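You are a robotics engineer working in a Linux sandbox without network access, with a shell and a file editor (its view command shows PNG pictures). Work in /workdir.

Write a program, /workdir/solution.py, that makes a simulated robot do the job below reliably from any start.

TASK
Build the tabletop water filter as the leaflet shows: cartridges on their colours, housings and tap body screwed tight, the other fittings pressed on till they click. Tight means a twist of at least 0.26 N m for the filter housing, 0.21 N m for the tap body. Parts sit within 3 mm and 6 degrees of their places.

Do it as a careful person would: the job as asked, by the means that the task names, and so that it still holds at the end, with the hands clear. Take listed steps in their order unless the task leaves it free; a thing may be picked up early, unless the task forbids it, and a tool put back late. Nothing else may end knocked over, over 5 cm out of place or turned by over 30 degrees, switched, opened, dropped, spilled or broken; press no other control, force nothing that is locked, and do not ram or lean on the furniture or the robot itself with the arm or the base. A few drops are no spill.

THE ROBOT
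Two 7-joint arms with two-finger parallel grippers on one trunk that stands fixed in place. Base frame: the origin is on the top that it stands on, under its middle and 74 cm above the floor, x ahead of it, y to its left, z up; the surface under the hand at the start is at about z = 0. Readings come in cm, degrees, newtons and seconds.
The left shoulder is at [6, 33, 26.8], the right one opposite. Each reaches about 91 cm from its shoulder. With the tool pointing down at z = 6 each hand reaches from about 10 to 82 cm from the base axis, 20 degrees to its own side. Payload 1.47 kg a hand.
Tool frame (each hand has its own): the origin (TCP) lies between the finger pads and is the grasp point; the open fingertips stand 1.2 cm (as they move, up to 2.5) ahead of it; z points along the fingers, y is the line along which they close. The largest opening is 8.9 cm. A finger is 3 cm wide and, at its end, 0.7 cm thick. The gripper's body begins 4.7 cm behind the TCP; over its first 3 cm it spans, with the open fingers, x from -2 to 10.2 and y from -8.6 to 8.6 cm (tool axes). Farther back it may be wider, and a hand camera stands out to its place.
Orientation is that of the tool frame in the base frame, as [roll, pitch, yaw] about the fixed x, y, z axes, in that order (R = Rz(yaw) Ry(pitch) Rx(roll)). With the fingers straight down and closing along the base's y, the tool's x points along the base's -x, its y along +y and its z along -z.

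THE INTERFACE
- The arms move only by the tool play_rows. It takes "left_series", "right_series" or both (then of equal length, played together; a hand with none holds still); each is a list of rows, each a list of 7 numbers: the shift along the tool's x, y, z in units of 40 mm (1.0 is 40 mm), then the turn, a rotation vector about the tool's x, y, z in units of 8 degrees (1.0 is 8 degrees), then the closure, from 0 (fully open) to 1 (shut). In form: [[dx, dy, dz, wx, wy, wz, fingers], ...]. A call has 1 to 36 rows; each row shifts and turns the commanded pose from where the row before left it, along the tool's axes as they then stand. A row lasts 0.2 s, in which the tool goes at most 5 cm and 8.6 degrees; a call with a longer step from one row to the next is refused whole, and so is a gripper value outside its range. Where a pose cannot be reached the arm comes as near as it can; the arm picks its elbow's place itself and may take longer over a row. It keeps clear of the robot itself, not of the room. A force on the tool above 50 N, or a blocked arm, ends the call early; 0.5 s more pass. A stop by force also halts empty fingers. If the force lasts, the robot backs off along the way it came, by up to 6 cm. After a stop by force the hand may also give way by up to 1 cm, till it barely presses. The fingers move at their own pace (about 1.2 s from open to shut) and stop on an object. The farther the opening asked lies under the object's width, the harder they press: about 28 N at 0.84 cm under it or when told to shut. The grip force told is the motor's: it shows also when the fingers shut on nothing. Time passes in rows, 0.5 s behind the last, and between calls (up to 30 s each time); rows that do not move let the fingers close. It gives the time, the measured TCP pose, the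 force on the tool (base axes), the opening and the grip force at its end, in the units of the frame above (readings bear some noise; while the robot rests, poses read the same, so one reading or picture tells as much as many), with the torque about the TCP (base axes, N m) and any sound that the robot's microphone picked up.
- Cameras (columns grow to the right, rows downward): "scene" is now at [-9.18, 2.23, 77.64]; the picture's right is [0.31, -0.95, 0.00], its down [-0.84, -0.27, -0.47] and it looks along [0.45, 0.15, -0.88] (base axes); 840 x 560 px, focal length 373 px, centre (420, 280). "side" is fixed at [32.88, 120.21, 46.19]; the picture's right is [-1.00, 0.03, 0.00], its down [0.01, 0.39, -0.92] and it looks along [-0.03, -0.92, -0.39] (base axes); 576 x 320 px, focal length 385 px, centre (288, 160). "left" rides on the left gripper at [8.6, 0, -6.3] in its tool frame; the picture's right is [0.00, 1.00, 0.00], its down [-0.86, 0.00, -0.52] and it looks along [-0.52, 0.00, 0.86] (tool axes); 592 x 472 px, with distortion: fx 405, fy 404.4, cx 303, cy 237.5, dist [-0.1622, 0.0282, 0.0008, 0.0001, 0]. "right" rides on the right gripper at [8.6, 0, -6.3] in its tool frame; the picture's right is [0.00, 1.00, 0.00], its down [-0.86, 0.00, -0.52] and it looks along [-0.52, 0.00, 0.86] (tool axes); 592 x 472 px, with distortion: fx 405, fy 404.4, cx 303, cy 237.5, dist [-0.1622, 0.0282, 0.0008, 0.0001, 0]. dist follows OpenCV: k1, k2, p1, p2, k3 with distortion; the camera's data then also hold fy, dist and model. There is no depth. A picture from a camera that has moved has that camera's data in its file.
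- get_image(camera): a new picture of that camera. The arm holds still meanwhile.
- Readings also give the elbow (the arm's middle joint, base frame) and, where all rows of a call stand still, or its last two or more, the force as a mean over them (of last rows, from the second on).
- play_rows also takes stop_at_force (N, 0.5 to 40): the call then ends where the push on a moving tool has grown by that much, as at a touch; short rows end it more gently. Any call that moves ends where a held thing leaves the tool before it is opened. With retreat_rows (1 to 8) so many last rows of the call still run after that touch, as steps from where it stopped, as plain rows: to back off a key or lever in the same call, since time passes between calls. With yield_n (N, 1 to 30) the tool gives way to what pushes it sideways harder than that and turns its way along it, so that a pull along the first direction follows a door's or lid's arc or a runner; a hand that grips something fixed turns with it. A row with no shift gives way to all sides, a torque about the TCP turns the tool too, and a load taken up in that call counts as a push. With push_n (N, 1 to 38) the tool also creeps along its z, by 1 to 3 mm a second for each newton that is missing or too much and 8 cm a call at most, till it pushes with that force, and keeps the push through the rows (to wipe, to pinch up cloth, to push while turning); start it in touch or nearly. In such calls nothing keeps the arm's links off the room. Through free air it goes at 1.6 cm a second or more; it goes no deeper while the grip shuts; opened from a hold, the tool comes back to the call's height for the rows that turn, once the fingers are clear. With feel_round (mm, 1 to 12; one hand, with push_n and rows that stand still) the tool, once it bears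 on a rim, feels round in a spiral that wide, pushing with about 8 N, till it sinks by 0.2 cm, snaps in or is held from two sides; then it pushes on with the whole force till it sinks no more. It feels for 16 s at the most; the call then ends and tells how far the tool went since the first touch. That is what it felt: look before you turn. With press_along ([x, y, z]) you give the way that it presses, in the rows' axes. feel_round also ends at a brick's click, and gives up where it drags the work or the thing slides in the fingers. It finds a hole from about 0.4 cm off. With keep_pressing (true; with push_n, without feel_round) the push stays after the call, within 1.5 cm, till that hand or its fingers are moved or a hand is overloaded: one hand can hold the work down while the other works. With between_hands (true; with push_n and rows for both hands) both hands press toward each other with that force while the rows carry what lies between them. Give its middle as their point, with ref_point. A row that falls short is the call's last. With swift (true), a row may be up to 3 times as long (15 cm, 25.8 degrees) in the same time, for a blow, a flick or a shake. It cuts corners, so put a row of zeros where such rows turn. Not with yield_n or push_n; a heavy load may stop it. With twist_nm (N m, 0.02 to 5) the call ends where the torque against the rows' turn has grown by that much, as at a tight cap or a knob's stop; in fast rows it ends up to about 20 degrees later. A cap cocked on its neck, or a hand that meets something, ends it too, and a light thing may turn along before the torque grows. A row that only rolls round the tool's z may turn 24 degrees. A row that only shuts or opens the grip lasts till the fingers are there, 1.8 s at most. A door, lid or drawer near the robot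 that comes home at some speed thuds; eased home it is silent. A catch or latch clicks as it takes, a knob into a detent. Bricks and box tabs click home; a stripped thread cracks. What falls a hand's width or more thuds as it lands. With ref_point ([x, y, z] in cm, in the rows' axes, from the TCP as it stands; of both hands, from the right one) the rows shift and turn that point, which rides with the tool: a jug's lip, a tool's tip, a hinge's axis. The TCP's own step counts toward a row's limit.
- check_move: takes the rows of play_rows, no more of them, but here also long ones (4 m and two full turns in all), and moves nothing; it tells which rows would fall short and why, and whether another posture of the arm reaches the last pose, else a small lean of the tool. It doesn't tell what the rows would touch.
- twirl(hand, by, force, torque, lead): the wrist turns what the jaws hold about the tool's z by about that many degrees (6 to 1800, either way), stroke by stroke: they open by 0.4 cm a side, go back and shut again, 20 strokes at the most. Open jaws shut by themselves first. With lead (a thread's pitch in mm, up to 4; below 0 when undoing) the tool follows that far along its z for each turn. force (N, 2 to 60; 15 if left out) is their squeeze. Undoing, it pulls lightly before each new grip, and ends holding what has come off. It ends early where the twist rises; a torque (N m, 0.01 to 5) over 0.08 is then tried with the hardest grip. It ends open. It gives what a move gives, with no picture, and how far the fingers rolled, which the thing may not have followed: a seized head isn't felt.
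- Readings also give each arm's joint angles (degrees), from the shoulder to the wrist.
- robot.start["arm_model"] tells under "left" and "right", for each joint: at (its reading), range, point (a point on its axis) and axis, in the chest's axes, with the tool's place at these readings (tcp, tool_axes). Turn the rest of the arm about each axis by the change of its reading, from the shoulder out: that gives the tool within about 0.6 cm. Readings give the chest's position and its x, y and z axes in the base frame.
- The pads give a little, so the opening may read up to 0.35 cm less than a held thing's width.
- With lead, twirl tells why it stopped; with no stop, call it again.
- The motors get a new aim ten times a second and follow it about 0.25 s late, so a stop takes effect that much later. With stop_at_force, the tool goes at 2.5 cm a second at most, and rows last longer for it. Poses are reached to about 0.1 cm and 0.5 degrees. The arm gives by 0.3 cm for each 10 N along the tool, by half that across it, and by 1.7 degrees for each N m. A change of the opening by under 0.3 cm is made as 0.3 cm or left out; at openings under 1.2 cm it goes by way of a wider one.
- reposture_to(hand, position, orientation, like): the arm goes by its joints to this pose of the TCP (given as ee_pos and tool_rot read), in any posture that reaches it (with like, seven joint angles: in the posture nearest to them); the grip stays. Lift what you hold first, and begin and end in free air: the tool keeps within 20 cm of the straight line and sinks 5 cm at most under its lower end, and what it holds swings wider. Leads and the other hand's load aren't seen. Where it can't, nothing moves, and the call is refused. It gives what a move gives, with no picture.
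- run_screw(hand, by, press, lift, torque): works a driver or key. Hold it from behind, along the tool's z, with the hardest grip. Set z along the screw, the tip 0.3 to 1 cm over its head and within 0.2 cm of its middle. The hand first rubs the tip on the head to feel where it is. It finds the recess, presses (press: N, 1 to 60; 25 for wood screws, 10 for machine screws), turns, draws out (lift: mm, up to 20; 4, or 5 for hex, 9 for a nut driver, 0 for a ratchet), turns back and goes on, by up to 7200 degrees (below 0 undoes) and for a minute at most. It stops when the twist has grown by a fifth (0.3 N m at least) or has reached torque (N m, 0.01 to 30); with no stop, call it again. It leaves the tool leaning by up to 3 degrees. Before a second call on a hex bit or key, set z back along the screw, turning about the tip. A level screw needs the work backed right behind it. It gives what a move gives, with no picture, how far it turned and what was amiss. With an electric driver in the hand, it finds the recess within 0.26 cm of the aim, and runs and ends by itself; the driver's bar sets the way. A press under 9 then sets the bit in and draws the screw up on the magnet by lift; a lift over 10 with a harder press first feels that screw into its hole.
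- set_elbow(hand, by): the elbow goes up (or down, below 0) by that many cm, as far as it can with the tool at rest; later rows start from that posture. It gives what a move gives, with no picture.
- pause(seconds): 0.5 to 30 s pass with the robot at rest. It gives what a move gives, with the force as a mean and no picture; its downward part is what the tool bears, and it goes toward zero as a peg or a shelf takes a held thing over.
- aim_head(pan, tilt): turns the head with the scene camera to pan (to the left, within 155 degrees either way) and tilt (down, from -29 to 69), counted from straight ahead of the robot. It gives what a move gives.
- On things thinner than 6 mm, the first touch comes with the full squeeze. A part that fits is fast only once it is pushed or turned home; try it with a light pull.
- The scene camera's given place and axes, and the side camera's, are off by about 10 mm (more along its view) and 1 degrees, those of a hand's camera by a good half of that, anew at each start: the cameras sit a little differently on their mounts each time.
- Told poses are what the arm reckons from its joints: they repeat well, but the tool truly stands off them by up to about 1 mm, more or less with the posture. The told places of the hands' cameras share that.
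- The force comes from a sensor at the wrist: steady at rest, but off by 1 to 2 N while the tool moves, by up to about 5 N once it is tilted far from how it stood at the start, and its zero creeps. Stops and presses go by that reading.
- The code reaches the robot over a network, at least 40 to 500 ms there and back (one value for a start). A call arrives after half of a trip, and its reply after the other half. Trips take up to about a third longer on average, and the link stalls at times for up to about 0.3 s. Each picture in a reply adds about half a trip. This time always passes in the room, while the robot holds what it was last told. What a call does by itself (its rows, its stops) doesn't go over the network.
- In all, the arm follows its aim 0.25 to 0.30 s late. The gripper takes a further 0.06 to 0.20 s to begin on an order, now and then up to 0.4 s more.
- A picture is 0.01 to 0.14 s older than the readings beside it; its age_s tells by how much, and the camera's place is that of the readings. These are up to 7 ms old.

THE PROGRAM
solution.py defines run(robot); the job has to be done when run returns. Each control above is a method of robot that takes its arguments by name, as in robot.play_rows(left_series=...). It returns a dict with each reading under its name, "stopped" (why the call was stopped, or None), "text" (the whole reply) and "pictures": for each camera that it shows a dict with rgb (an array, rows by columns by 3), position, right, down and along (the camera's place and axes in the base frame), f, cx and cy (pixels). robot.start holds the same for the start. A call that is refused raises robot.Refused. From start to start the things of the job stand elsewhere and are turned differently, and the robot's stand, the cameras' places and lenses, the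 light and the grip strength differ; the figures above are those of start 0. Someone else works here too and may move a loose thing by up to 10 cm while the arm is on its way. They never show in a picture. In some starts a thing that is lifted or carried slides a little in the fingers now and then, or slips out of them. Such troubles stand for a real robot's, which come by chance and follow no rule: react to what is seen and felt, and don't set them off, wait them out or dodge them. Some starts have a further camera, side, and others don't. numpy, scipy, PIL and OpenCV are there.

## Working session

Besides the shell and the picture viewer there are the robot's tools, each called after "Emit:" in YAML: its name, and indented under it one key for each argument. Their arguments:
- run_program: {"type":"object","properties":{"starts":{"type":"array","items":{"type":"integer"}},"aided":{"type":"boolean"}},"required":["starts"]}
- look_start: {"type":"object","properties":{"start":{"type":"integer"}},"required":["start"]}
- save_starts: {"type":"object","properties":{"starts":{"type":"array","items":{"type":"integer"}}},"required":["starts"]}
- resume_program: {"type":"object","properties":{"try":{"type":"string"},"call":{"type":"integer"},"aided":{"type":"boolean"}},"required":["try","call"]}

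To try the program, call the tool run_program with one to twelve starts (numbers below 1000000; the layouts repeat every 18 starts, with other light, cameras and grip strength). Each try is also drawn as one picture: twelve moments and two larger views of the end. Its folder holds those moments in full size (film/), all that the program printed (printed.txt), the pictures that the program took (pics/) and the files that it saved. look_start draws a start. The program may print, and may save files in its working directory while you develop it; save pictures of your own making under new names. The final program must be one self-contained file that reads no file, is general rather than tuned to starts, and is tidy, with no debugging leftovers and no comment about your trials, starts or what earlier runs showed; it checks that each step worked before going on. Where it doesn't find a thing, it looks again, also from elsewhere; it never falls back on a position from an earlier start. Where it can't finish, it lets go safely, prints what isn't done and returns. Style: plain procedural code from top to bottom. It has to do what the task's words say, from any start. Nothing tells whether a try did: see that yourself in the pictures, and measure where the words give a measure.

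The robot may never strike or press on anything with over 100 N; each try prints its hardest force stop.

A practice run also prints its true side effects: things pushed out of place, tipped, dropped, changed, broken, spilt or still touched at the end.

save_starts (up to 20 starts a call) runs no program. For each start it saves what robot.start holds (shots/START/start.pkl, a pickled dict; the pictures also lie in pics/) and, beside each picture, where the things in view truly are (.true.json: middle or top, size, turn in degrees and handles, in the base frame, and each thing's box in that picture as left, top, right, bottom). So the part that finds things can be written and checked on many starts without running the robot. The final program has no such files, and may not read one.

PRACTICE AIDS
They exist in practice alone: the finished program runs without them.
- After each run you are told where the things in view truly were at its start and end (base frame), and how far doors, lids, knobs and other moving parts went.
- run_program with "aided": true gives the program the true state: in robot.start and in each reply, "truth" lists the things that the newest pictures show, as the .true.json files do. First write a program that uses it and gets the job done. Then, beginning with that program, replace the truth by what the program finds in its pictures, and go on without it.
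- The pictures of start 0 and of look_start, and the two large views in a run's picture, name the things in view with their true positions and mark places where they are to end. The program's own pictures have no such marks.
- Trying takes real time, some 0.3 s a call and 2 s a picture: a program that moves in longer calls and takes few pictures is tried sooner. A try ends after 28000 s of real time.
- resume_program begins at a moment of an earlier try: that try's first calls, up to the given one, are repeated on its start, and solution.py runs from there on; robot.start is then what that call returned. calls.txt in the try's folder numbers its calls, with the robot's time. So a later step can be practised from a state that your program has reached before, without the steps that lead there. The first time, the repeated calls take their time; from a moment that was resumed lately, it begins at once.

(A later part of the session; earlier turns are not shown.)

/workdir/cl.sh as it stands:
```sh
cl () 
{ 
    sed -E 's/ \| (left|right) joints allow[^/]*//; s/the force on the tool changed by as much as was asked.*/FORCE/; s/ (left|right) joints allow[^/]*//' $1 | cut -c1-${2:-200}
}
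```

```bash
cd /workdir; . ./cl.sh; cl runs/015_start49/notes.txt 200 | grep -E '^[0-9]' | tail -50; cat runs/015_start49/printed.txt | tail
```

```text
63 146 set orange elbow 0.06
65 148 PLAN orange elbow right True 15.0 14.9 1.80 0.80 [18.3 12.2 0.01]
74 169 see orange elbow 0.74 [0.02 0 0 -0.04 -0.01 1.20]
75 172 down orange elbow -0.01 [-0.07 0.01 -0.01 0.05 0.14 0.21] None
76 174 grip orange elbow 1.80 28.1
78 177 held orange elbow 0.59 [-0.04 0.01 0.02 -0.10 0.11 0.37] | 0.60 [-0.25 0 0.02 -0.20 3.56 0.25]
78 177 base base 0.84 101 [0.01 -0.02 -0.02 0 0 0.09]
79 181 touch orange elbow 1.17 [-0.07 0.06] [0.10 -0.40 0.30 -0.06 0.04 0.01] 
80 182 push 6 [-1.10 -1.20 4.10] [0 0.01 0.03] 
82 185 felt orange elbow 1.17 [-0.07 0.06] 
83 186 push 11 [-0.20 -2.10 6.50] [0 0.01 0.02] 
84 187 push 11 [0.90 1.20 -0.30] [-0.02 -0.19 -0.80] 
86 190 felt orange elbow 0.12 [-0.19 0] 
87 191 push 11 [-0.30 -0.10 6.00] [-0.01 -0.02 -0.03] 
88 193 push 17 [-0.80 -1.80 13.1] [0 -0.01 -0.06] 
89 194 push 17 [0.20 -0.10 15.0] [0.01 0.01 -0.13] snap
93 198 base base 0.85 102 [0 -0.02 0.01 0 0 0.01]
93 198 after orange elbow 0.55 [0 -0.01 0.03 -0.62 -0.10 0.36] true [-0.22 -0.35 -0.10 0 -31.0]
93 198 PLAN red elbow right False 4.02 4.00 3.40 0.80 [44.5 0.76 0.91]
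96 205 see red elbow 0.75 [0 0.14 -0.07 0.40 0.02 -0.24]
97 209 down red elbow -0.03 [-0.01 0.07 0.03 -0.07 0.22 0.02] None
98 211 grip red elbow 3.36 27.8
102 216 held red elbow 0.77 [0 0.02 -0.05 0 -0.72 -0.13] | 0.78 [-0.16 0.04 0.15 0.06 -0.62 -0.51]
103 220 set red elbow 0.06
105 223 PLAN red elbow right False 30.7 60.0 2.80 0.80 [15.1 11.6 0.90]
107 229 see red elbow 0.59 [0 -0.16 -0.12 0.11 0.07 -0.16]
108 232 down red elbow -0.01 [0 -0.03 0.01 0.32 -0.40 0.25] None
109 235 grip red elbow 2.81 27.9
114 243 held red elbow 0.50 [0.08 0 -0.02 0.35 -0.26 -1.14] | 0.52 [0.07 0.02 0 1.11 -0.67 -1.28]
115 247 set red elbow -0.03
117 250 PLAN red elbow right True 0 0.10 1.80 0.80 [16.7 12.2 0.01]
122 258 see red elbow 0.72 [-0.05 0.06 -0.02 0.07 -0.06 3.08]
123 261 down red elbow -0.10 [-0.07 0.03 0.10 -0.24 0.18 0.02] None
124 262 grip red elbow 1.76 28.3
126 266 held red elbow 0.68 [0.01 -0.02 0.05 0.11 -0.39 0.49] | 0.69 [-0.01 -0.02 0.07 0.12 -0.46 0.44]
126 266 base base 0.79 128 [0.05 0.12 -0.01 0 0.01 -0.06]
127 269 touch red elbow 1.08 [0.02 0.02] [0.40 0.70 0 -0.08 0.06 0] 
128 271 push 6 [0.90 2.70 0.30] [-0.01 0.01 -0.11] 
130 274 felt red elbow 0.46 [0.01 -0.01] 
131 275 push 11 [1.40 2.00 1.10] [0 -0.01 -0.36] 
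132 276 push 17 [1.30 2.50 9.40] [0.01 -0.03 -0.37] 
133 278 push 17 [1.70 1.30 13.7] [0.05 -0.01 -0.51] snap
137 281 base base 0.83 134 [-0.01 -0.05 -0.01 0 0.01 0.09]
137 281 after red elbow 0.61 [0 0.02 -0.04 0.29 0.10 0.01] true [-0.34 -0.43 -0.10 0 -32.0]
137 281 PLAN gauge right True 15.0 15.1 4.00 0.80 [38.2 2.78 0.01]
138 284 TROUBLE the left arm has met something/ stops so far: 1 / stopped in row 6 (left hand): the arm was blocked (arm near the other arm); the commanded pose is now the measured one
140 287 PLAN gauge right True 15.0 15.1 4.00 0.80 [38.2 2.78 0.01]
141 289 TROUBLE the left arm has met something/ stops so far: 2 / stopped in row 2 (left hand): the arm was blocked (arm near the other arm); the commanded pose is now the measured one
142 290 PLAN gauge right True 15.0 15.1 4.00 0.80 [38.2 2.78 0.01]
143 291 ERROR gauge Halt('the left arm has met something') ^^^^^^
ERR gauge Halt('the left arm has met something')
291 467 23
```

```bash
cd /workdir; cat src/10_head.py src/20_arm.py src/30_move.py
```

```text
"""Builds the tabletop water filter as its leaflet shows.

Lengths are in cm and angles in degrees. Poses are 4 x 4 matrices in the robot's base frame.
"""
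import time
from contextlib import suppress
from functools import lru_cache
from itertools import islice, pairwise, product

import cv2
import numpy as np
from scipy.spatial.transform import Rotation

HANDS = ("left", "right")
SIDE = {"left": 1, "right": -1}
OTHER = {"left": "right", "right": "left"}
FULL_OPEN = 8.89
UP = np.array([0.0, 0.0, 1.0])

S = {}  # all that the program knows at the moment


class Trouble(Exception):
    """A step did not work."""


class Moved(Exception):
    """A thing was seen to lie otherwise than was thought."""


class Lost(Exception):
    """A thing is neither in the fingers nor where it was."""


class Halt(Exception):
    """To go on might do harm."""


# ---------------------------------------------------------------- poses

def turn(axis, degrees):
    """The pose that turns about an axis through the origin."""
    x, y, z = np.asarray(axis, float) / np.linalg.norm(axis)
    k = np.array([[0, -z, y], [z, 0, -x], [-y, x, 0]])
    pose = np.eye(4)
    pose[:3, :3] += np.sin(np.radians(degrees)) * k + (1 - np.cos(np.radians(degrees))) * k @ k
    return pose


def shift(x, y, z):
    pose = np.eye(4)
    pose[:3, 3] = x, y, z
    return pose


def placed(x, y, z, yaw=0.0):
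    return shift(x, y, z) @ turn(UP, yaw)


def raised(pose, height, slant=UP):
    return shift(*(height * slant)) @ pose


def inverse(pose):
    back = np.eye(4)
    back[:3, :3] = pose[:3, :3].T
    back[:3, 3] = -pose[:3, :3].T @ pose[:3, 3]
    return back


def carry(pose, points):
    return points @ pose[:3, :3].T + pose[:3, 3]


def nudged(pose, change):
    """The pose shifted by change[:3] and turned by the rotation vector change[3:], in its own axes."""
    step = shift(*change[:3])
    step[:3, :3] = cv2.Rodrigues(np.radians(np.asarray(change[3:], float)))[0]
    return pose @ step


def turn_vector(matrix):
    return np.degrees(cv2.Rodrigues(np.ascontiguousarray(matrix[:3, :3]))[0].ravel())


def wrap(degrees):
    return (degrees + 180) % 360 - 180


def bearing(vector):
    return np.degrees(np.arctan2(vector[1], vector[0]))


def heading(degrees):
    return np.array([np.cos(np.radians(degrees)), np.sin(np.radians(degrees)), 0.0])


def pointing_down(point, yaw, tilt=0.0):
    """A tool pose with the camera's side toward yaw; tilt lifts that side."""
    return placed(*point, yaw) @ turn((0, 1, 0), -tilt) @ np.diag([1.0, -1.0, -1.0, 1.0])


# ---------------------------------------------------------------- the robot's shape

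def read_pose(hand):
    pose = shift(*S["reading"][hand + "_ee_pos"])
    pose[:3, :3] = Rotation.from_euler("xyz", S["reading"][hand + "_tool_rot"], degrees=True).as_matrix()
    return pose


def tool(hand):
    """The tool's pose: by the newest picture if nothing has moved since, or else as read."""
    return S["fine"][hand] if hand in S["fine"] else read_pose(hand)


def joints(hand):
    return np.array(S["reading"][hand + "_joint angles"], float)


def opening(hand):
    return S["reading"][hand + "_opening"]


def felt(hand):
    """The force and the torque on the tool, beyond what was read when it was last tared."""
    return np.r_[S["reading"][hand + "_contact_force"], S["reading"][hand + "_torque"]] - S[hand]["zero"]


def tare(hand):
    S[hand]["zero"] = S[hand]["zero"] + felt(hand)


def fingertip(width):
    """How far the fingertips stand ahead of the TCP at this opening."""
    return np.sqrt(5.5 ** 2 - (width / 2 - 0.9) ** 2) - 3.0


def learn_arms(start):
    for hand in HANDS:
        model = start["arm_model"][hand]
        chest = np.array(start["chest position"], float)
        axes = np.array(model["axis"], float)
        axes /= np.linalg.norm(axes, axis=1)[:, None]
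        rest = shift(*(model["tcp"] + chest))
        rest[:3, :3] = Rotation.from_matrix(np.array(model["tool_axes"]).T).as_matrix()
        cross = np.array([[[0, -z, y], [z, 0, -x], [-y, x, 0]] for x, y, z in axes])
        S[hand] = {"at": np.array(model["at"]), "range": np.array(model["range"]), "rest": rest,
                   "points": np.array(model["point"]) + chest, "axes": axes, "cross": cross,
                   "grip": FULL_OPEN, "load": None, "zero": np.zeros(6), "mount": MOUNT, "bias": np.eye(4),
                   "finger margin": 90, "white": np.ones(3, np.float32)}
    S["margin"] = MARGINS[0]
    choose_park(PARKS[0])


def forward(hand, angles):
    """The tool's pose and each joint's point and axis at these joint angles."""
    arm = S[hand]
    change = np.radians(angles - arm["at"])[:, None, None]
    turns = np.eye(3) + np.sin(change) * arm["cross"] + (1 - np.cos(change)) * (arm["cross"] @ arm["cross"])
    steps = np.zeros((7, 4, 4))
    steps[:, :3, :3], steps[:, 3, 3] = turns, 1
    steps[:, :3, 3] = arm["points"] - np.einsum("nij,nj->ni", turns, arm["points"])
    for k in range(1, 7):
        steps[k] = steps[k - 1] @ steps[k]
    points = np.einsum("nij,nj->ni", steps[:, :3, :3], arm["points"]) + steps[:, :3, 3]
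    return steps[6] @ arm["rest"], points, np.einsum("nij,nj->ni", steps[:, :3, :3], arm["axes"])


def solve(hand, angles, goal, rounds=6):
    """The joint angles nearest to the given ones that reach the goal, or None."""
    for _ in range(rounds):
        pose, points, axes = forward(hand, angles)
        miss = np.r_[(goal[:3, 3] - pose[:3, 3]) / 30, np.radians(turn_vector(goal @ inverse(pose)))]
        size = np.linalg.norm(miss)
        if size < 0.004:
            return angles
        arms = (pose[:3, 3] - points) / 30
        sweep = axes[:, [1, 2, 0]] * arms[:, [2, 0, 1]] - axes[:, [2, 0, 1]] * arms[:, [1, 2, 0]]
        jacobian = np.hstack([sweep, axes])
        step = jacobian @ np.linalg.solve(jacobian.T @ jacobian + 5e-4 * np.eye(6), miss)
        angles = angles + np.degrees(step * min(1, 0.5 / np.abs(step).max()))
    return None


def joint_margin(hand, angles):
    low, high = S[hand]["range"].T
    return min((angles - low).min(), (high - angles).min())


def arm_balls(hand, angles):
    """Balls (x, y, z, radius) that hold the arm: 5 for the column, 4 for the shoulder, 7 to the elbow, 9 to the flange."""
    pose, points, axes = forward(hand, angles)
    shoulder, elbow, wrist = points[1], points[3], points[4]
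    upper = (points[2] - shoulder) / np.linalg.norm(points[2] - shoulder)
    fore = axes[4] * np.sign(axes[4] @ (wrist - elbow))
    bulge = -SIDE[hand] * axes[1]
    balls = [(shoulder - UP * 20.8, 7.5), (shoulder - (1.5, 0, 20.3), 7.3), (shoulder - UP * 14.5, 6.7),
             (shoulder - UP * 9.5, 6.7), (shoulder - UP * 4.5, 6.9), (shoulder, 5.8),
             (shoulder + 7 * bulge, 6.0), (shoulder + 8 * bulge + 7 * upper, 5.5),
             (shoulder + 6 * bulge + 13 * upper, 5.5)]
    balls += [(shoulder + k * upper, 5.5) for k in (12, 18, 24)]
    balls += [(elbow + k * axes[3], 5.5) for k in (-5, 0, 5)] + [(wrist - 30 * fore, 5.5)]
    balls += [(wrist - k * fore, 5.0) for k in (24, 18, 12, 6, 0)]
    balls += [((wrist + pose[:3, 3] - 24.7 * pose[:3, 2]) / 2, 5.0)]
    balls += [(pose[:3, 3] - k * pose[:3, 2], 4.4) for k in (25, 20, 15)]
    return pose, np.array([[*centre, radius] for centre, radius in balls])


MARGINS = ((1, 2.2), (1, 0.9), (0.2, 0.4), (-0.4, 0.6))  # room from the robot, and more from its arms; the roomiest first
MAST = np.array([[0, 0, 2, 6.8], [0, 0, 6, 6.5], [0, 0, 10, 6.0], [5, 0, 10.5, 3.5]]
                + [[-0.15 * k, 0, 11 + k, 3.5] for k in range(5, 66, 5)], float)


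@lru_cache(maxsize=200)
def gripper_points(width):
    """Points on the gripper's skin in the tool frame: those of the fingers, and those of the rest."""
    tip, half = fingertip(width), width / 2
    fingers = [(x, side * (half + out), tip - back)
               for back, thick in ((0, 0.7), (0.8, 1.45), (1.7, 1.45), (2.6, 1.45), (3.5, 1.45), (4.4, 1.45))
               for x in (-1.5, -0.75, 0, 0.75, 1.5) for out in (0, thick) for side in (-1, 1)]
    swing = np.radians(54.15) - np.arcsin((half - 0.9) / 5.5)
    heel, knee = np.array([half + 1.45, tip - 4.4]), np.array([3.5 + 5.3 * np.cos(swing), 5.3 * np.sin(swing) - 8.95])
    rest = [(x, side * y, z) for part in np.linspace(1 / 6, 1, 6) for y, z in [heel + part * (knee - heel)]
            for x in np.array([-1, 0, 1]) * (1.5 if part < 0.7 else 0.9) for side in (-1, 1)]
    rest += [(x, y, -5.0) for x in (-1.8, 0, 1.8) for y in np.linspace(-5.2, 5.2, 7)]
    for z, wide, long in ((-7.7, 2.4, 5.4), (-9.5, 3.3, 5.2), (-12, 3.9, 4.6)):
        rest += [(wide * np.cos(a), long * np.sin(a), z) for a in np.radians(np.arange(0, 360, 22.5))]
    rest += [(x, y, z) for x, z in ((6.9, -5.9), (9.0, -4.65), (10.3, -6.7), (8.2, -8.0), (-5.5, -10.5), (-5.5, -14.5))
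             for y in (-1.4, 0, 1.4)]
    rest += [(x, 0, z) for x, z in ((6.5, -9.5), (5.0, -11.0))]
    return np.array(fingers, float), np.array(rest, float)


def hand_points(width, load=None):
    return np.vstack(gripper_points(width) + (() if load is None else (load,)))


def standing_balls(hand, angles):
    """Balls round an arm that stands still, with its gripper."""
    pose, balls = arm_balls(hand, angles)
    spots = np.array([(0, 0, -9, 5), (0, 5, -5, 4), (0, -5, -5, 4), (0, 4, 0, 2.5), (0, -4, 0, 2.5), (9, 0, -7, 3)], float)
    moving = np.vstack([balls[5:], np.c_[carry(pose, spots[:, :3]), spots[:, 3]]])
    return np.vstack([balls[:5], moving + (0, 0, 0, S["margin"][1])])


def self_gap(hand, angles, points, others):
    """The least distance of the arm and the given tool points from the rest of the robot, and the arm's balls."""
    pose, balls = arm_balls(hand, angles)
    skin = carry(pose, points)
    fixed = np.vstack([others, balls[:5], balls[5:12] + (0, 0, 0, 0.7 * S["margin"][1])])
    gap = (np.linalg.norm(skin[:, None] - fixed[:, :3], axis=2) - fixed[:, 3]).min()
    for moving, still in ((balls[9:], others), (balls[19:], balls[:9])):
        apart = np.linalg.norm(moving[:, None, :3] - still[:, :3], axis=2) - moving[:, 3:] - still[:, 3]
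        gap = min(gap, apart.min())
    return gap, balls


# ---------------------------------------------------------------- moving

CELL, MAP_CORNER, MAP_SHAPE = 0.25, np.array([-60.0, -120.0]), (640, 960)
TRAVEL_HEIGHT = 12.5  # what travels stays above every loose thing
ROLL_LIMIT = 165  # of the last joint
PARKS = (115, 160)  # bearings at which an idle arm's shoulder bulges away from the middle of the table


def cells(points):
    index = ((points[..., :2] - MAP_CORNER) / CELL).astype(int)
    return np.clip(index[..., 0], 0, MAP_SHAPE[0] - 1), np.clip(index[..., 1], 0, MAP_SHAPE[1] - 1)


def widened(heights, margin):
    size = 2 * int(round(margin / CELL)) + 1
    return cv2.dilate(heights, cv2.getStructuringElement(cv2.MORPH_ELLIPSE, (size, size)))


def headroom(heights, points):
    """How far the points stay above the height map at the least (over the last axis of a stack)."""
    return (points[..., 2] - heights[cells(points)]).min(axis=-1)


def polar(hand, pose):
    """A pose as bearing and distance from the shoulder, height, lean (two numbers) and yaw, both from the bearing."""
    offset = pose[:3, 3] - S[hand]["points"][1]
    local = turn(UP, -bearing(offset)) @ pose
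    lean = np.cross(-UP, local[:3, 2])
    angle = np.degrees(np.arctan2(np.linalg.norm(lean), -local[2, 2]))
    lean *= angle / max(np.linalg.norm(lean), 1e-9)
    yaw = bearing((nudged(np.eye(4), np.r_[0, 0, 0, -lean]) @ local)[:3, 0])
    return np.array([bearing(offset), np.hypot(*offset[:2]), pose[2, 3], lean[0], lean[1], yaw])


def from_polar(hand, values):
    around, distance, height, lean_x, lean_y, yaw = values
    x, y, _ = S[hand]["points"][1] + distance * heading(around)
    return nudged(placed(x, y, height, around), (0, 0, 0, lean_x, lean_y, 0)) @ pointing_down((0, 0, 0), yaw)


def rows_apart(start, goal, step=4.9):
    return max(np.linalg.norm((goal - start)[:3, 3]) / step, np.linalg.norm(turn_vector(inverse(start) @ goal)) / 8.4)


def line(start, goal, step=4.9):
    """Poses on the straight way to the goal, a row apart."""
    way, rotation = goal[:3, 3] - start[:3, 3], turn_vector(inverse(start) @ goal)
    count = int(rows_apart(start, goal, step)) + 1
    return [shift(*(way * k / count)) @ nudged(start, np.r_[0, 0, 0, rotation * k / count])
            for k in range(1, count + 1)]


def through(start, corners):
    """Poses on the straight ways from corner to corner, a row apart."""
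    poses = [start]
    for corner in corners:
        if np.abs(corner - poses[-1]).max() > 1e-3:
            poses += line(poses[-1], corner)
    return poses[1:]


def roll_sense(hand):
    """1 where the last joint turns the tool about its z, -1 where against it."""
    return np.sign(S[hand]["axes"][6] @ S[hand]["rest"][:3, 2])


def lean(pose):
    return np.degrees(np.arccos(np.clip(-pose[2, 2], -1, 1)))


def posture(hand, pose):
    """The joint angles that put the tool at the pose with the elbow up, or None."""
    angles, place = np.array([0, 0, 0, 100.0, 0, 80, 0]), polar(hand, pose)
    if place[1] > 84:
        return None
    home = polar(hand, forward(hand, angles)[0])
    angles[0] = np.sign(S[hand]["axes"][0][2]) * wrap(place[0] - home[0])
    angles[6] = roll_sense(hand) * home[5]
    for part in (0.5, 1):
        angles = solve(hand, angles, from_polar(hand, [place[0], *(home + part * (place - home))[1:5], 0]), 12)
        if angles is None:
            return None
    angles[6] = wrap(angles[6] + turn_vector(inverse(forward(hand, angles)[0]) @ pose)[2] * roll_sense(hand))
    return angles if abs(angles[6]) < ROLL_LIMIT else None


def is_clear(hand, angles, points, others, room):
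    """Whether the arm keeps off its joints' ends, the rest of the robot and the room."""
    if angles is None or joint_margin(hand, angles) < 6:
        return False
    apart, balls = self_gap(hand, angles, points[::3], others)
    return apart > S["margin"][0] and headroom(room["widest"], balls[12:, :3] - balls[12:, 3:] * UP) > 0.5


def follow(hand, angles, poses, points, others, room):
    """The joint angles after rows through the poses, or None where the arm cannot go or would touch something."""
    for pose in poses:
        angles = None if angles is None else solve(hand, angles, pose)
        if not is_clear(hand, angles, points, others, room):
            return None
    return angles


def rest_of_robot(hand):
    return np.vstack([MAST, standing_balls(OTHER[hand], joints(OTHER[hand]))])


def lacking_height(pose, points, room, floor):
    """How far the tool has to be raised to be above the floor and well above all that is under it."""
    skin = carry(pose, points)
    return max(2.2 - headroom(room["wide"], skin), floor - skin[:, 2].min())


def exits(pose, points, room, extra):
    """The ways from a pose to the height of travel, as corners: straight up, or first back along a leaning tool."""
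    ways = [[pose]]
    for lift in sorted({max(1.5 - headroom(room["roomy"], carry(pose, points)), 0), 0}, reverse=True):
        back = line(raised(pose, lift), raised(pose, lift) @ shift(0, 0, -11), 1)
        if lean(pose) > 10 and all(headroom(room["roomy"], carry(spot, points)) > 0.5 for spot in back):
            ways.append([pose, raised(pose, lift), back[-1]])
    return [way + [raised(way[-1], max(lacking_height(way[-1], points, room, TRAVEL_HEIGHT) + extra, 0))] for way in ways]


def sweep(stops, step):
    """Joint angles on the even way from stop to stop, at most step apart."""
    return [angles for first, last in pairwise(stops)
            for angles in np.linspace(first, last, int(np.abs((last - first) * (1, 1, 1, 1, 1, 1, 0.4)).max() / step) + 2)[1:]]


def route(hand, start, angles, goal, points, room, others):
    """A free way to the goal: poses up, stops in joint angles, poses down, and the angles at its end; or None."""
    if np.linalg.norm((goal - start)[:2, 3]) < 6 and np.linalg.norm(turn_vector(inverse(start) @ goal)) < 35:
        level = line(raised(start, max(goal[2, 3] - start[2, 3], 0)), raised(goal, max(start[2, 3] - goal[2, 3], 0)), 1)
        lift = max(0.8 - min(headroom(room["near"], carry(pose, points)) for pose in level), 0)
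        poses = through(start, [raised(start, level[0][2, 3] + lift - start[2, 3]), raised(level[-1], lift), goal])
        end = follow(hand, angles, poses, points, others, room)
        if end is not None:
            return poses, [], [], end
    for extra in (0.5, 5, 12):
        for out, into in product(exits(start, points, room, extra), exits(goal, points, room, extra)):
            up, down = through(start, out), through(into[-1], into[::-1])
            first, last = follow(hand, angles, up, points, others, room), posture(hand, into[-1])
            end = follow(hand, last, down, points, others, room)
            if first is None or end is None:
                continue
            for stops in ([first, last], [first, np.r_[first[0], last[1:]], last], [first, np.r_[last[0], first[1:]], last]):
                if all(lacking_height(forward(hand, angles)[0], points, room, TRAVEL_HEIGHT) < 0.7
                       and is_clear(hand, angles, points, others, room) for angles in sweep(stops, 6)):
                    return up, stops, down, end
    return None


def command(name, **arguments):
    """Calls one of the robot's controls and keeps its readings."""
    try:
        S["reading"], S["fine"] = getattr(S["robot"], name)(**arguments), {}
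    except S["robot"].Refused as refusal:
        raise Trouble("a move was refused: %s" % refusal) from None
    S["heard"] += str(S["reading"].get("heard") or "")
    if "left the tool" in (S["reading"].get("stopped") or ""):
        raise Lost("it has slipped out of the fingers")
    return S["reading"]


def rows_through(start, poses, width):
    rows = []
    for pose in poses:
        step = inverse(start) @ pose
        closure = np.clip(1 - width / FULL_OPEN, 0, 1)
        rows.append([float(value) for value in (*step[:3, 3] / 4, *turn_vector(step) / 8, closure)])
        start = pose
    return rows


def play(hand, poses, **options):
    """Takes the tool through the poses; returns why it stopped early, or None."""
    for first in range(0, len(poses), 34):
        part = poses[first:first + 34]
        part = line(tool(hand), part[0], 4.98) + part[1:]
        reply = command("play_rows", **{hand + "_series": rows_through(tool(hand), part, S[hand]["grip"])}, **options)
        if reply["stopped"]:
            return reply["stopped"]
    return None


def check_free(hand, stopped):
    """Checks that a move through free air has met nothing."""
    if stopped:
        S["bumps"] += 1
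        raise (Halt if S["bumps"] > 2 else Trouble)("the %s arm has met something" % hand)


def go(hand, poses):
    """Takes the tool through the poses in free air; returns whether it got to the last."""
    if poses:
        check_free(hand, play(hand, poses + poses[-1:]))
    return not poses or np.linalg.norm(tool(hand)[:3, 3] - poses[-1][:3, 3]) < 0.6


def swing(hand, angles, halvings=3):
    """Takes the arm by its joints to the angles, in shorter swings if a long one is refused; returns whether it could."""
    pose = forward(hand, angles)[0]
    rotation = Rotation.from_matrix(pose[:3, :3]).as_euler("xyz", degrees=True)
    try:
        reply = command("reposture_to", hand=hand, position=pose[:3, 3].tolist(), orientation=rotation.tolist(),
                        like=angles.tolist())
    except Trouble:
        return halvings > 0 and all(swing(hand, stop, halvings - 1) for stop in ((joints(hand) + angles) / 2, angles))
    check_free(hand, reply["stopped"])
    return True


def tool_points(hand):
    return hand_points(max(S[hand]["grip"], opening(hand)), S[hand]["load"])


def free_way(hand, goal, margins=MARGINS):
    """A route from where the arm is, with the first of the margins that allows one."""
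    for S["margin"] in margins:
        way = route(hand, tool(hand), joints(hand), goal, tool_points(hand), S["room"], rest_of_robot(hand))
        if way:
            return way
    return None


def park_pose(hand):
    return from_polar(hand, [SIDE[hand] * S["park"], 42, 44, 0, 0, 0])


def choose_park(around):
    S["park"] = around
    for hand in HANDS:
        S[hand]["parked"] = posture(hand, park_pose(hand))


def back_off(hand):
    """Moves the tool a little, the way that takes the arm farthest from the rest of the robot."""
    start, points, others, options = tool(hand), tool_points(hand), rest_of_robot(hand), []
    for *step, roll in product((-2.5, 0, 2.5), (-2.5, 0, 2.5), (0, 2.5), (-25, 0, 25)):
        poses = line(start, shift(*step) @ start @ turn(UP, roll), 1)
        angles = solve(hand, joints(hand), poses[-1], 12)
        if (angles is not None and joint_margin(hand, angles) > 6
                and all(headroom(S["room"]["near"], carry(pose, points)) > 0.3 for pose in poses)):
            options.append((self_gap(hand, angles, points, others)[0], poses))
    if options:
        play(hand, max(options, key=lambda option: option[0])[1], stop_at_force=8)


def drive(hand, up, stops, down, end):
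    """Follows a route, in rows if the posture stays good that way, or else by joints; returns whether it got through."""
    corners = [tool(hand)] + up
    for pose, beyond in pairwise(forward(hand, angles)[0] for angles in sweep(stops, 1)):
        corners += [pose] if rows_apart(corners[-1], beyond) > 1 else []
    poses = through(tool(hand), corners + [forward(hand, last)[0] for last in stops[-1:]] + down)
    by_rows = follow(hand, joints(hand), poses, tool_points(hand), rest_of_robot(hand), S["room"])
    if not stops or by_rows is not None and np.abs(by_rows - end).max() < 20:
        return go(hand, poses)
    return go(hand, up) and all(swing(hand, angles) for angles in sweep(stops, 80)) and go(hand, down)


def travel(hand, goal, detour=True):
    """Takes the tool to the goal through free air; out of a tight spot it backs off first, or goes by way of its park."""
    for attempt in range(4):
        way = free_way(hand, goal)
        if way and drive(hand, *way):
            return
        note("no way" if not way else "fell short", hand, attempt, said())
        if detour and attempt == 1:
            park(hand)
        elif detour and attempt > 1 and not way:
            break
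        else:
            back_off(hand)
    raise Trouble("there is no free way for the %s hand" % hand)


def park(hand):
    """Takes the arm out of the way."""
    if np.linalg.norm(tool(hand)[:3, 3] - park_pose(hand)[:3, 3]) > 2:
        travel(hand, park_pose(hand), False)
```

```bash
cd /workdir; cat src/65_room.py src/70_plan.py
```

```text
# ---------------------------------------------------------------- the room

GROUND = np.stack([*np.meshgrid(*(MAP_CORNER[k] + CELL * (np.arange(0, MAP_SHAPE[k], 2) + 1) for k in (0, 1)), indexing="ij"),
                   np.zeros((MAP_SHAPE[0] // 2, MAP_SHAPE[1] // 2))], axis=-1)  # the table's plane, every half cm
TRAYS = ("ring tray", "peg tray")
FEET = ((0, 0), (6, 33), (6, -33))


def ground_share(views, colour):
    """For each spot of GROUND: the chance that one of the views shows this colour there."""
    share = np.zeros(GROUND.shape[:2], np.float32)
    for view in views:
        seen = before(view, np.eye(4))
        pixels = project(view, seen, GROUND)
        shown = pick(open_part(view), pixels) & (carry(seen, GROUND)[..., 2] > 5)
        share = np.maximum(share, shown * pick(share_map(view, colour), pixels / 2))
    return share


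def best_match(values, inside, around, allowed):
    """The spot of GROUND, and its score, where values are high within one pattern and low within the other."""
    score = cv2.filter2D(values, -1, (inside / inside.sum() - around / around.sum()).astype(np.float32))
    score[~allowed] = -1
    return score.max(), GROUND[np.unravel_index(score.argmax(), score.shape)]


def learn_room(views, base):
    """Finds the table, the leaflet and the trays."""
    wood, grey = ground_share(views, "wood"), ground_share(views, "tray")
    x, y = GROUND[..., 0], GROUND[..., 1]
    _, labels, stats, _ = cv2.connectedComponentsWithStats(
        cv2.morphologyEx((wood > 0.7).astype(np.uint8), cv2.MORPH_OPEN, np.ones((5, 5), np.uint8)))
    top = labels == 1 + stats[1:, cv2.CC_STAT_AREA].argmax()
    rows, columns = np.flatnonzero(top.sum(axis=1) > 100), np.flatnonzero(top.sum(axis=0) > 40)
    near, far, right, left = x[rows[0], 0], x[rows[-1], 0], y[0, columns[0]], y[0, columns[-1]]
    table = (x > near) & (x < far) & (y > right) & (y < left)

    u, v = np.meshgrid(np.arange(-25, 25.1, 0.5), np.arange(-25, 25.1, 0.5), indexing="ij")
    foot = (u > 0) & (u < 16) & (np.abs(v) < 21)
    _, (front, centre, _) = best_match(1 - wood, foot, (u > -2) & (u < 16) & (np.abs(v) < 23) & ~foot, table & (x > 40))
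    leaflet = (x > front - 0.3) & (np.abs(y - centre) < 21.4)
    heights = np.where(leaflet, np.clip(0.6 + 1.45 * (x - front), 0, 29), 0)
    heights[(y > left + 10) | (y < right - 10)] = 15
    heights[x > max(far, front + 19) + 2] = 200
    feet = np.min([np.hypot(x - a, y - b) for a, b in FEET], axis=0) < 6.5
    heights[feet] = 1.5
    S["furniture"] = cv2.resize(heights.astype(np.float32), MAP_SHAPE[::-1], interpolation=cv2.INTER_NEAREST)
    S["table"], S["bare"] = table & ~leaflet & ~feet, top & table

    for kind, side in zip(TRAYS, (1, -1)):
        finds = []
        for yaw in range(-20, 21, 4):
            (cos, sin, _), allowed = heading(yaw), table & (side * (y - base[1, 3]) > 15)
            size = np.maximum(np.abs(cos * u + sin * v), np.abs(cos * v - sin * u))
            score, spot = best_match(grey - wood, size < 12.6, (size > 12.7) & (size < 14.5), allowed)
            finds.append((score, placed(*spot, yaw - 90)))
        pose = settle(kind, max(finds, key=lambda find: find[0])[1], views, [], (12, 8, 4, 2), 0.01, 0.01)[0]
        S["things"].append({"kind": kind, "pose": pose})


def on_ground(mask, point):
    row, column = cells(point)
    return mask[row // 2, column // 2]


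def stamp(heights, form, pose):
    """Raises the height map to hold a thing."""
    points = carry(pose, form["points"])
    spots = ((points[:, 1::-1] - MAP_CORNER[::-1]) / CELL - 0.5)
    low = np.clip(spots.min(axis=0).astype(int) - 1, 0, None)
    window = heights[low[1]:int(spots[:, 1].max()) + 3, low[0]:int(spots[:, 0].max()) + 3]
    layers = []
    for first, last in form["spans"]:
        z = points[first:last, 2]
        levels = np.linspace(z.min(), z.max(), 2 if upright(pose) else 9)
        layers += [(top, spots[first:last][z >= bottom] - low) for bottom, top in zip(levels, levels[1:])]
    patch = np.zeros(window.shape, np.float32)
    for top, corners in sorted(layers, key=lambda layer: layer[0]):
        cv2.fillConvexPoly(patch, cv2.convexHull(np.round(corners * 16).astype(np.int32)), float(top), shift=4)
    np.maximum(window, patch, out=window)


def height_map(things):
    heights = S["furniture"].copy()
    for thing in things:
        stamp(heights, SHAPES[thing["kind"]], thing["pose"])
    return heights


def map_room(things):
    """The height map of the room with these things in it, as it is and with wider and wider margins."""
    heights = height_map(things)
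    wide = widened(heights, 2)
    return {"exact": heights, "tight": widened(heights, 0.25), "near": widened(heights, 0.5),
            "roomy": widened(heights, 1.0), "wide": wide, "widest": widened(wide, 3)}


def others_than(thing):
    return [other for other in S["things"] if other is not thing]


def supports(kind, point):
    """The heights at which a thing may rest above a point."""
    heights = [0.0]
    for thing in S["things"]:
        x, y, _ = np.abs(carry(inverse(thing["pose"]), point))
        if thing["kind"] in TRAYS and max(x, y) < 12.6:
            heights = [0.5, 1.2] if kind in ("ring", "tap washer") else [0.5]
        if thing["kind"] == "base" and x < 16.5 and y < 7.5:
            return [DECK]
    return heights


def at_rest(kind, pose):
    """A fitted pose made level, and set down on what is under it, where it is nearly so."""
    centre = middle(SHAPES[kind], pose)
    if abs(pose[2, 2]) > np.cos(np.radians(4)):
        level = turn(UP, bearing(pose[:3, 0])) @ turn((1, 0, 0), 0 if upright(pose) else 180)
    elif abs(pose[2, 2]) < 0.07 and kind in ROUND:
        level = turn(UP, bearing(pose[:3, 2])) @ turn((0, 1, 0), 90)
    else:
        level = pose
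    pose = shift(*(centre - middle(SHAPES[kind], level))) @ level
    sink = min((lowest(kind, pose) - height for height in supports(kind, centre)), key=abs)
    return raised(pose, -sink) if abs(sink) < 0.45 else pose

# ---------------------------------------------------------------- planning a move
# A way is a dict: hand, width of the hold, gap a side and slant on the way in, grasp (the tool's pose in the thing's
# frame), goal (the thing's pose where it is let go) and final (whether that is its place in the filter).

ALL_ROUND = range(0, 360, 10)
CARTRIDGE = [((0,), (0, 0), 3.8, (6.4, 7.4), (5.5, 7.0, 4.0))]
ELBOW = [((90, 270), (0, 0), 1.8, (1.0, 1.8), (1.5, 2.0)), ((0, 180), (0, -0.5), 2.8, (1.0,), (1.9, 2.3))]
HOLDS = {  # yaws of the tool, middle and width of the hold, heights of the fingertips from above and from the side
    "ring": [((0, 180), (0, 2.4), 0.8, (0.1,), ())],
    "yellow cartridge": CARTRIDGE, "black cartridge": CARTRIDGE, "green cartridge": CARTRIDGE,
    "housing": [((0,), (0, 0), 5.6, (7.0, 8.0), (6.0, 7.5, 4.5))],
    "drip well": [((0, 180), (0, 0), 5.6, (0.7,), ()), ((90, 270), (0, 0), 6.6, (0.7,), ())],
    "tap washer": [((0,), (0, 0), 3.8, (0.1,), ())],
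    "mineral cartridge": [((0,), (0, 0), 3.2, (5.2, 6.2), (4.5, 6.0, 3.0))],
    "drip grid": [(range(0, 360, 15), (2.06, 0), 1.28, (1.62,), ())],
    "tap body": [((0,), (0, 0), 2.8, (2.9, 3.5), (2.5, 3.3))],
    "flow knob": [((0,), (0, 0), 2.8, (0.6, 1.1), (1.0,))],
    "gauge": [((0,), (0, 0), 4.0, (1.7, 2.2), (2.5, 2.0))],
    "orange elbow": ELBOW, "red elbow": ELBOW,
    "spout": [((0, 180), (0.7, 0), 1.2, (6.0,), ()), ((90, 270), (0, 0), 1.2, (), (4.0, 5.0))],
}
SCREWED = {"housing": 0.26, "tap body": 0.21}  # the least twist, in N m
DROPPED = {"ring": 1.7, "tap washer": 0.65}  # how far above its place the fingertips have to stay
ENTRY = {"ring": 0, "yellow cartridge": 2.35, "black cartridge": 2.35, "green cartridge": 2.35, "housing": 0.9,
         "drip well": 0.5, "tap washer": 1.0, "drip grid": 1.45, "tap body": 0.95, "mineral cartridge": 1.3, "flow knob": 1.3,
         "gauge": 1.3, "orange elbow": 1.3, "red elbow": 1.3, "spout": 1.3}  # how far above its seat a thing may meet it
FROM_ABOVE, FROM_ASIDE = (0, 15, -15, 30, -30), (45, -45, 60, -60, 70, -70, 35, -35)  # tilts of the tool off a thing's axis
FROM_BELOW = (90, -90, 110, -110, 135, -135)
EMPTY = dict.fromkeys(("tight", "near", "roomy"), np.zeros(MAP_SHAPE, np.float32))


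def grasps(kind, tilts):
    """The ways to hold a thing with the tool tilted off its axis; a lowered camera sees less well."""
    found = []
    for yaws, centre, width, tips, sides in HOLDS[kind]:
        for tilt in tilts:
            sin, cos = abs(np.sin(np.radians(tilt))), abs(np.cos(np.radians(tilt)))
            if abs(tilt) <= 30:
                places = [(rank + max(tilt / 5, -tilt / 2.5), 0.75 * (tilt != 0), tip + 1.5 * sin) for rank, tip in enumerate(tips)]
            else:
                dips = (0.6, 0.45) if kind not in ROUND else (min(width / 2 - 0.35, 2.0), 0.8)
                places = [(rank + 3 * shallow, dip - 1.5 * cos, height)
                          for rank, height in enumerate(sides) for shallow, dip in enumerate(dips)]
            for cost, past, height in places:
                pose = pointing_down((np.sign(tilt) * past, 0, height), 0, tilt) @ shift(0, 0, -fingertip(width))
                found += [{"cost": cost, "width": width, "tips": height, "grasp": placed(*centre, 0, yaw) @ pose} for yaw in yaws]
    return found


def end_grasps(kind):
    """The ways to hold a short thing that lies on its side between its two ends."""
    length = SHAPES[kind]["points"][:, 2].max()
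    across = shift(0, 0, length / 2) @ turn((1, 0, 0), 90)
    return [{"cost": 3 * aside ** 2 + 10 * (0.55 - dip) ** 2 - 1.5, "width": length,
             "grasp": turn(UP, spin) @ across @ turn(UP, flip) @ shift(aside, 0, dip - fingertip(length))}
            for spin, flip in product((0,) if kind in ROUND else ALL_ROUND, (0, 180))
            for dip, aside in product((0.55, 0.2, -0.1), (0, 0.5, -0.5, 1, -1, 1.3, -1.3)) if length < 7]


def askew_grasps(kind):
    """The ways to hold an elbow with the edges of the pads, which may then be turned a little off its nose."""
    return [{"cost": 0, "width": 1.8, "tips": tip,
             "grasp": turn(UP, 90 + angle) @ pointing_down((1.05, 0, tip), flip) @ shift(0, 0, -fingertip(1.8))}
            for angle, flip, tip in product((20, -20), (0, 180), (1.0, 1.8)) if kind.endswith("elbow")]


def touches(kind):
    """The ways to set the shut fingertips on a point of a thing, given by tilt and by where along the tips it is."""
    return [{"cost": abs(tilt) / 2 + 2 * abs(along), "width": 0,
             "grasp": pointing_down((0, 0, 0), yaw, tilt) @ shift(along, 0, -fingertip(0))}
            for tilt, along in [(tilt, 1.5 * np.sign(tilt)) for tilt in FROM_ABOVE] + [(0, 0.8), (0, -0.8)]
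            for yaw in ((0,) if kind in ROUND else ALL_ROUND)]


def spins(kind):
    return ALL_ROUND if kind in ROUND else (0,)


def crowding(pose, width, gap, room, own):
    """A cost for how close the gripper comes to things as it opens by gap a side; None where it would touch one."""
    if lean(pose) > 76 or abs(pose[2, 1]) > 0.55:
        return None
    fingers, rest = (carry(pose, np.vstack(pair)) for pair in zip(gripper_points(width), gripper_points(width + 2 * gap)))
    if headroom(room["tight"], fingers) < 0.07 or min(headroom(room["near"], rest), headroom(own, rest)) < 0.3:
        return None
    return 2.0 * sum((headroom(room["near"], fingers) < 0, headroom(room["roomy"], fingers) < 0,
                      headroom(room["roomy"], rest) < 1))


def own_map(kind, pose):
    heights = np.zeros(MAP_SHAPE, np.float32)
    stamp(heights, SHAPES[kind], pose)
    return widened(heights, 0.5)


def parked_robot(hand):
    """Balls round the mast and the other arm at its park."""
    return np.vstack([MAST, standing_balls(OTHER[hand], S[OTHER[hand]]["parked"])])


def reaches(hand, pose, width, room):
    """Whether the arm can hold the tool at the pose, clear of the robot and the room."""
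    return is_clear(hand, posture(hand, pose), hand_points(width), parked_robot(hand), room)


def strain(hand, pose):
    """A cost for the wrist being very far from the shoulder or very near, for leaning, and for a wound-up roll."""
    *_, lean_x, lean_y, yaw = polar(hand, pose)
    reach = np.linalg.norm((pose[:3, 3] - 24 * pose[:3, 2] - S[hand]["points"][1])[:2])
    return (max(reach - 62, 0) / 3 + max(27 - reach, 0) / 1.5 + reach / 40
            + (yaw / 110) ** 2 + max(lean_y, 0) / 25 + abs(lean_x) / 30 + lean(pose) ** 2 / 1200)


def way_in(way, at, room, own):
    """The slant along which the hand can come to its grip: from straight above, or else along the tool; or None."""
    hand, width, gap = way["hand"], way["width"], way["gap"]
    if not reaches(hand, at, width + 2 * gap, room):
        return None
    for slant in (UP, at[:3, 2] / at[2, 2])[:1 + (14 < lean(at) < 56)]:
        if (all(reaches(hand, raised(at, up, slant), width + 2 * gap, room) for up in (5, 2.5))
                and all(crowding(raised(at, up, slant), width, gap, room, own) is not None for up in (0.7, 1.5, 2.5, 4))):
            return slant
    return None


def is_among(hand, at, places):
    """Whether the hand's tool pose is about one of the (hand, pose) places."""
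    return any(hand == whose and np.linalg.norm(at[:3, 3] - other[:3, 3]) < 1.2
               and np.linalg.norm(turn_vector(inverse(at) @ other)) < 22 for whose, other in places)


def ways_to_take(kind, pose, holds, room, banned, own=None):
    """The ways in which a hand can take a thing with one of the holds, spun where it is round; the best first."""
    if time.process_time() > S["deadline"]:
        return
    own, ways, tried = own_map(kind, pose) if own is None else own, [], list(banned)
    for hold in holds:
        for spin in spins(kind):
            grasp = turn(UP, spin) @ hold["grasp"]
            at = pose @ grasp
            for rank, gap in enumerate((0.8, 0.5, 0.3) if hold["width"] else (0,)):
                cost = crowding(at, hold["width"], gap, room, own)
                if cost is not None:
                    cost += hold["cost"] + 2 * rank + 8 * abs(at[2, 1])
                    ways += [{**hold, "hand": hand, "gap": gap, "spin": spin, "grasp": grasp,
                              "cost": cost + strain(hand, at) + 1.5 * (hand != S["busy"])}
                             for hand in ([hold["hand"]] if "hand" in hold else HANDS)]
                    break
    for way in sorted(ways, key=lambda way: way["cost"]):
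        at = pose @ way["grasp"]
        way["slant"] = None if is_among(way["hand"], at, tried) else way_in(way, at, room, own)
        if way["slant"] is not None:
            tried.append((way["hand"], at))
            yield way


def release_pose(kind, goal, way):
    """Where a thing is let go: above the goal if the fingertips need that to stay clear."""
    tips = carry(goal @ way["grasp"], gripper_points(way["width"])[0])[:, 2].min()
    floor = lowest(kind, goal) + (DROPPED.get(kind, 0.12) if way["final"] else 0.12)
    return raised(goal, max(floor - tips, 0))


def ways_to_put(kind, goal, way, yaws, room):
    """The way, with each of the goal's yaws in which its hand can leave the thing there; the best first."""
    own, options = own_map(kind, goal), []
    stroke = 30 if way["final"] and kind in SCREWED else 0
    for yaw in yaws:
        pose = placed(*goal[:3, 3], yaw) @ shift(*-goal[:3, 3]) @ goal
        release = release_pose(kind, pose, way)
        costs = [crowding(release @ turn(UP, part) @ way["grasp"], way["width"], 0.3, room, own)
                 for part in range(-stroke, stroke + 1, 10)]
        if None not in costs:
            options.append((np.mean(costs) + strain(way["hand"], release @ way["grasp"]), yaw, pose, release))
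    for cost, _, pose, release in sorted(options, key=lambda option: option[:2]):
        if all(reaches(way["hand"], release @ turn(UP, part) @ way["grasp"], way["width"], room) for part in {-stroke, stroke}):
            yield {**way, "goal": pose, "cost": way["cost"] + cost}


def endings(kind, pose, goal, room, banned):
    """The holds, each with its hand, with which a thing can be put in its place. A lying spout cannot be stood up."""
    ends, tilts = [], (0,) if kind in SCREWED else FROM_ASIDE if kind == "spout" and not upright(pose) else FROM_ABOVE
    for holds in (grasps(kind, tilts), askew_grasps(kind)):
        for hold, hand in product(holds, HANDS):
            ways = (way for way in ways_to_put(kind, goal, {**hold, "hand": hand, "final": True}, spins(kind), room)
                    if not is_among(hand, way["goal"] @ way["grasp"], banned))
            ends += islice((way for way in islice(ways, 4) if brings(kind, park_pose(hand), S[hand]["parked"], way, room)), 1)
        if ends:
            break
    return ends


def free_spots(radius, hands, near, room):
    """Places with that much room on the bare table or in a tray, which the hands reach well; the best first."""
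    heights = room["exact"][::2, ::2]
    on_table, in_tray = (cv2.distanceTransform(level.astype(np.uint8), cv2.DIST_L2, 5)[::3, ::3] / 2
                         for level in (S["bare"] & (heights < 0.1), S["table"] & (np.abs(heights - 0.5) < 0.05)))
    free, spots = on_table + in_tray, GROUND[::3, ::3] + (in_tray > 0)[..., None] * 0.5 * UP
    cost = (np.linalg.norm(spots - near, axis=2) / 15 + np.maximum(radius + 6 - free, 0)
            + np.maximum(np.abs(spots[..., 0] - 32) - 14, 0) / 2)
    for hand in HANDS:
        distance = np.linalg.norm((spots - S[hand]["points"][1])[..., :2], axis=2)
        cost += (1 if hand in hands else 0.2) * (np.maximum(distance - 56, 0) ** 2 / 25 + np.maximum(28 - distance, 0) / 2)
    cost[free < radius + 1.5] = np.inf
    while cost.min() < 30:
        spot = spots[np.unravel_index(cost.argmin(), cost.shape)]
        above = [(hand, pointing_down(spot + 10 * UP, bearing(spot - S[hand]["points"][1]))) for hand in set(hands)]
        good = all(reaches(hand, pose, 4, room) for hand, pose in above)
        cost[np.linalg.norm(spots - spot, axis=2) < (8 if good else 4)] = np.inf
        if good:
            yield spot


def ways_aside(kind, rest, way, taker, near, room):
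    """The way, with goals at free spots where the thing rests in the given pose for the taker's hand."""
    radius = np.linalg.norm(carry(rest, SHAPES[kind]["points"])[:, :2], axis=1).max()
    for spot in islice(free_spots(radius, (way["hand"], taker), near, room), 5):
        yield from islice(ways_to_put(kind, shift(*spot) @ rest, {**way, "final": False}, range(0, 360, 40), room), 4)


def hover_pose(kind, pose, way):
    """The tool's pose for a close look at a thing before it is gripped: with the fingertips clear above it."""
    top = carry(pose, SHAPES[kind]["points"])[:, 2].max()
    tips = carry(pose @ way["grasp"], gripper_points(way["width"])[0])[:, 2].min()
    return raised(pose @ way["grasp"], max(top + 1.5 - tips, 3.5), way["slant"])


def hover_height(kind, way):
    """How far above its goal a thing is held for a look at both."""
    return 2.5 if not way["final"] else 11 if kind == "housing" else ENTRY[kind] + 2.2


def brings(kind, start, angles, way, room):
    """Whether the arm finds a way from the start, with the thing in its hand, to the hover over the goal."""
    load = hand_points(way["width"], carry(inverse(way["grasp"]), SHAPES[kind]["points"][::3]))
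    end = raised(release_pose(kind, way["goal"], way) @ way["grasp"], hover_height(kind, way))
    return route(way["hand"], start, angles, end, load, room, parked_robot(way["hand"])) is not None


def has_route(kind, pose, way, room):
    """Whether the arm finds a way from its park to the thing, and with the thing to the goal."""
    hand, at, points = way["hand"], pose @ way["grasp"], hand_points(way["width"] + 2 * way["gap"])
    there = route(hand, park_pose(hand), S[hand]["parked"], hover_pose(kind, pose, way), points, room, parked_robot(hand))
    return there and brings(kind, at, solve(hand, there[-1], at, 12), way, room)


def standing_grasps(kind, tilts):
    """The holds with which a thing can be stood on the table."""
    return [{**hold, "cost": hold["cost"] + lean(hold["grasp"]) ** 2 / 1200} for hold in grasps(kind, tilts)
            if crowding(shift(20, 0, 0.1) @ hold["grasp"], hold["width"], 0.3, EMPTY, EMPTY["near"]) is not None]


def next_move(kind, pose, ends, room, banned, depth):
    """A move after which depth more take the thing to its place with one of the endings; or None."""
    if depth == 0:
        ways = ({**way, "goal": way["goal"] @ turn(UP, -way["spin"])}
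                for way in islice(ways_to_take(kind, pose, ends if upright(pose) or kind == "spout" else [], room, banned), 8))
        return next((way for way in ways if has_route(kind, pose, way, room)), None)
    choices, near = [], (middle(SHAPES[kind], pose) + ends[0]["goal"][:3, 3]) / 2 * (1, 1, 0)
    sides = [rest for rest in (LYING if kind in ROUND else LOOKS[kind][3]) if rest[0]]
    if sides and not upright(pose) and (depth > 1 or kind == "spout"):
        choices.append(([resting(kind, *side) @ turn(UP, spin) for side in sides for spin in spins(kind)],
                        grasps(kind, FROM_ASIDE + FROM_BELOW) + end_grasps(kind)))
    if kind != "spout":
        choices.append(([np.eye(4)], standing_grasps(kind, FROM_ABOVE if upright(pose) else FROM_ASIDE)))
    for rests, holds in choices:
        for way in islice(ways_to_take(kind, pose, holds, room, banned), 8):
            taker = min(ends, key=lambda end: end["cost"] - 2 * (end["hand"] == way["hand"]))["hand"]
            moves = ways_aside(kind, min(rests, key=lambda rest: lean(rest @ way["grasp"])), way, taker, near, room)
            for move in islice((move for move in moves if next_move(kind, move["goal"], ends, room, [], depth - 1)), 2):
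                if has_route(kind, pose, move, room):
                    return move
    return None


def plan(thing, goal, banned):
    """A thing's next move: to its place if a hand can do that, or else to a free spot to be gripped anew; or None."""
    kind, room = thing["kind"], map_room(others_than(thing))
    ends = {}
    for margin, depth, around in product(MARGINS, range(3), PARKS):
        choose_park(around)
        S["margin"], S["deadline"] = margin, time.process_time() + 10 + 15 * depth
        if (margin, around) not in ends:
            ends[margin, around] = endings(kind, thing["pose"], goal, room, banned)
        way = ends[margin, around] and next_move(kind, thing["pose"], ends[margin, around], room, banned, depth)
        if way:
            return way
    return None
```

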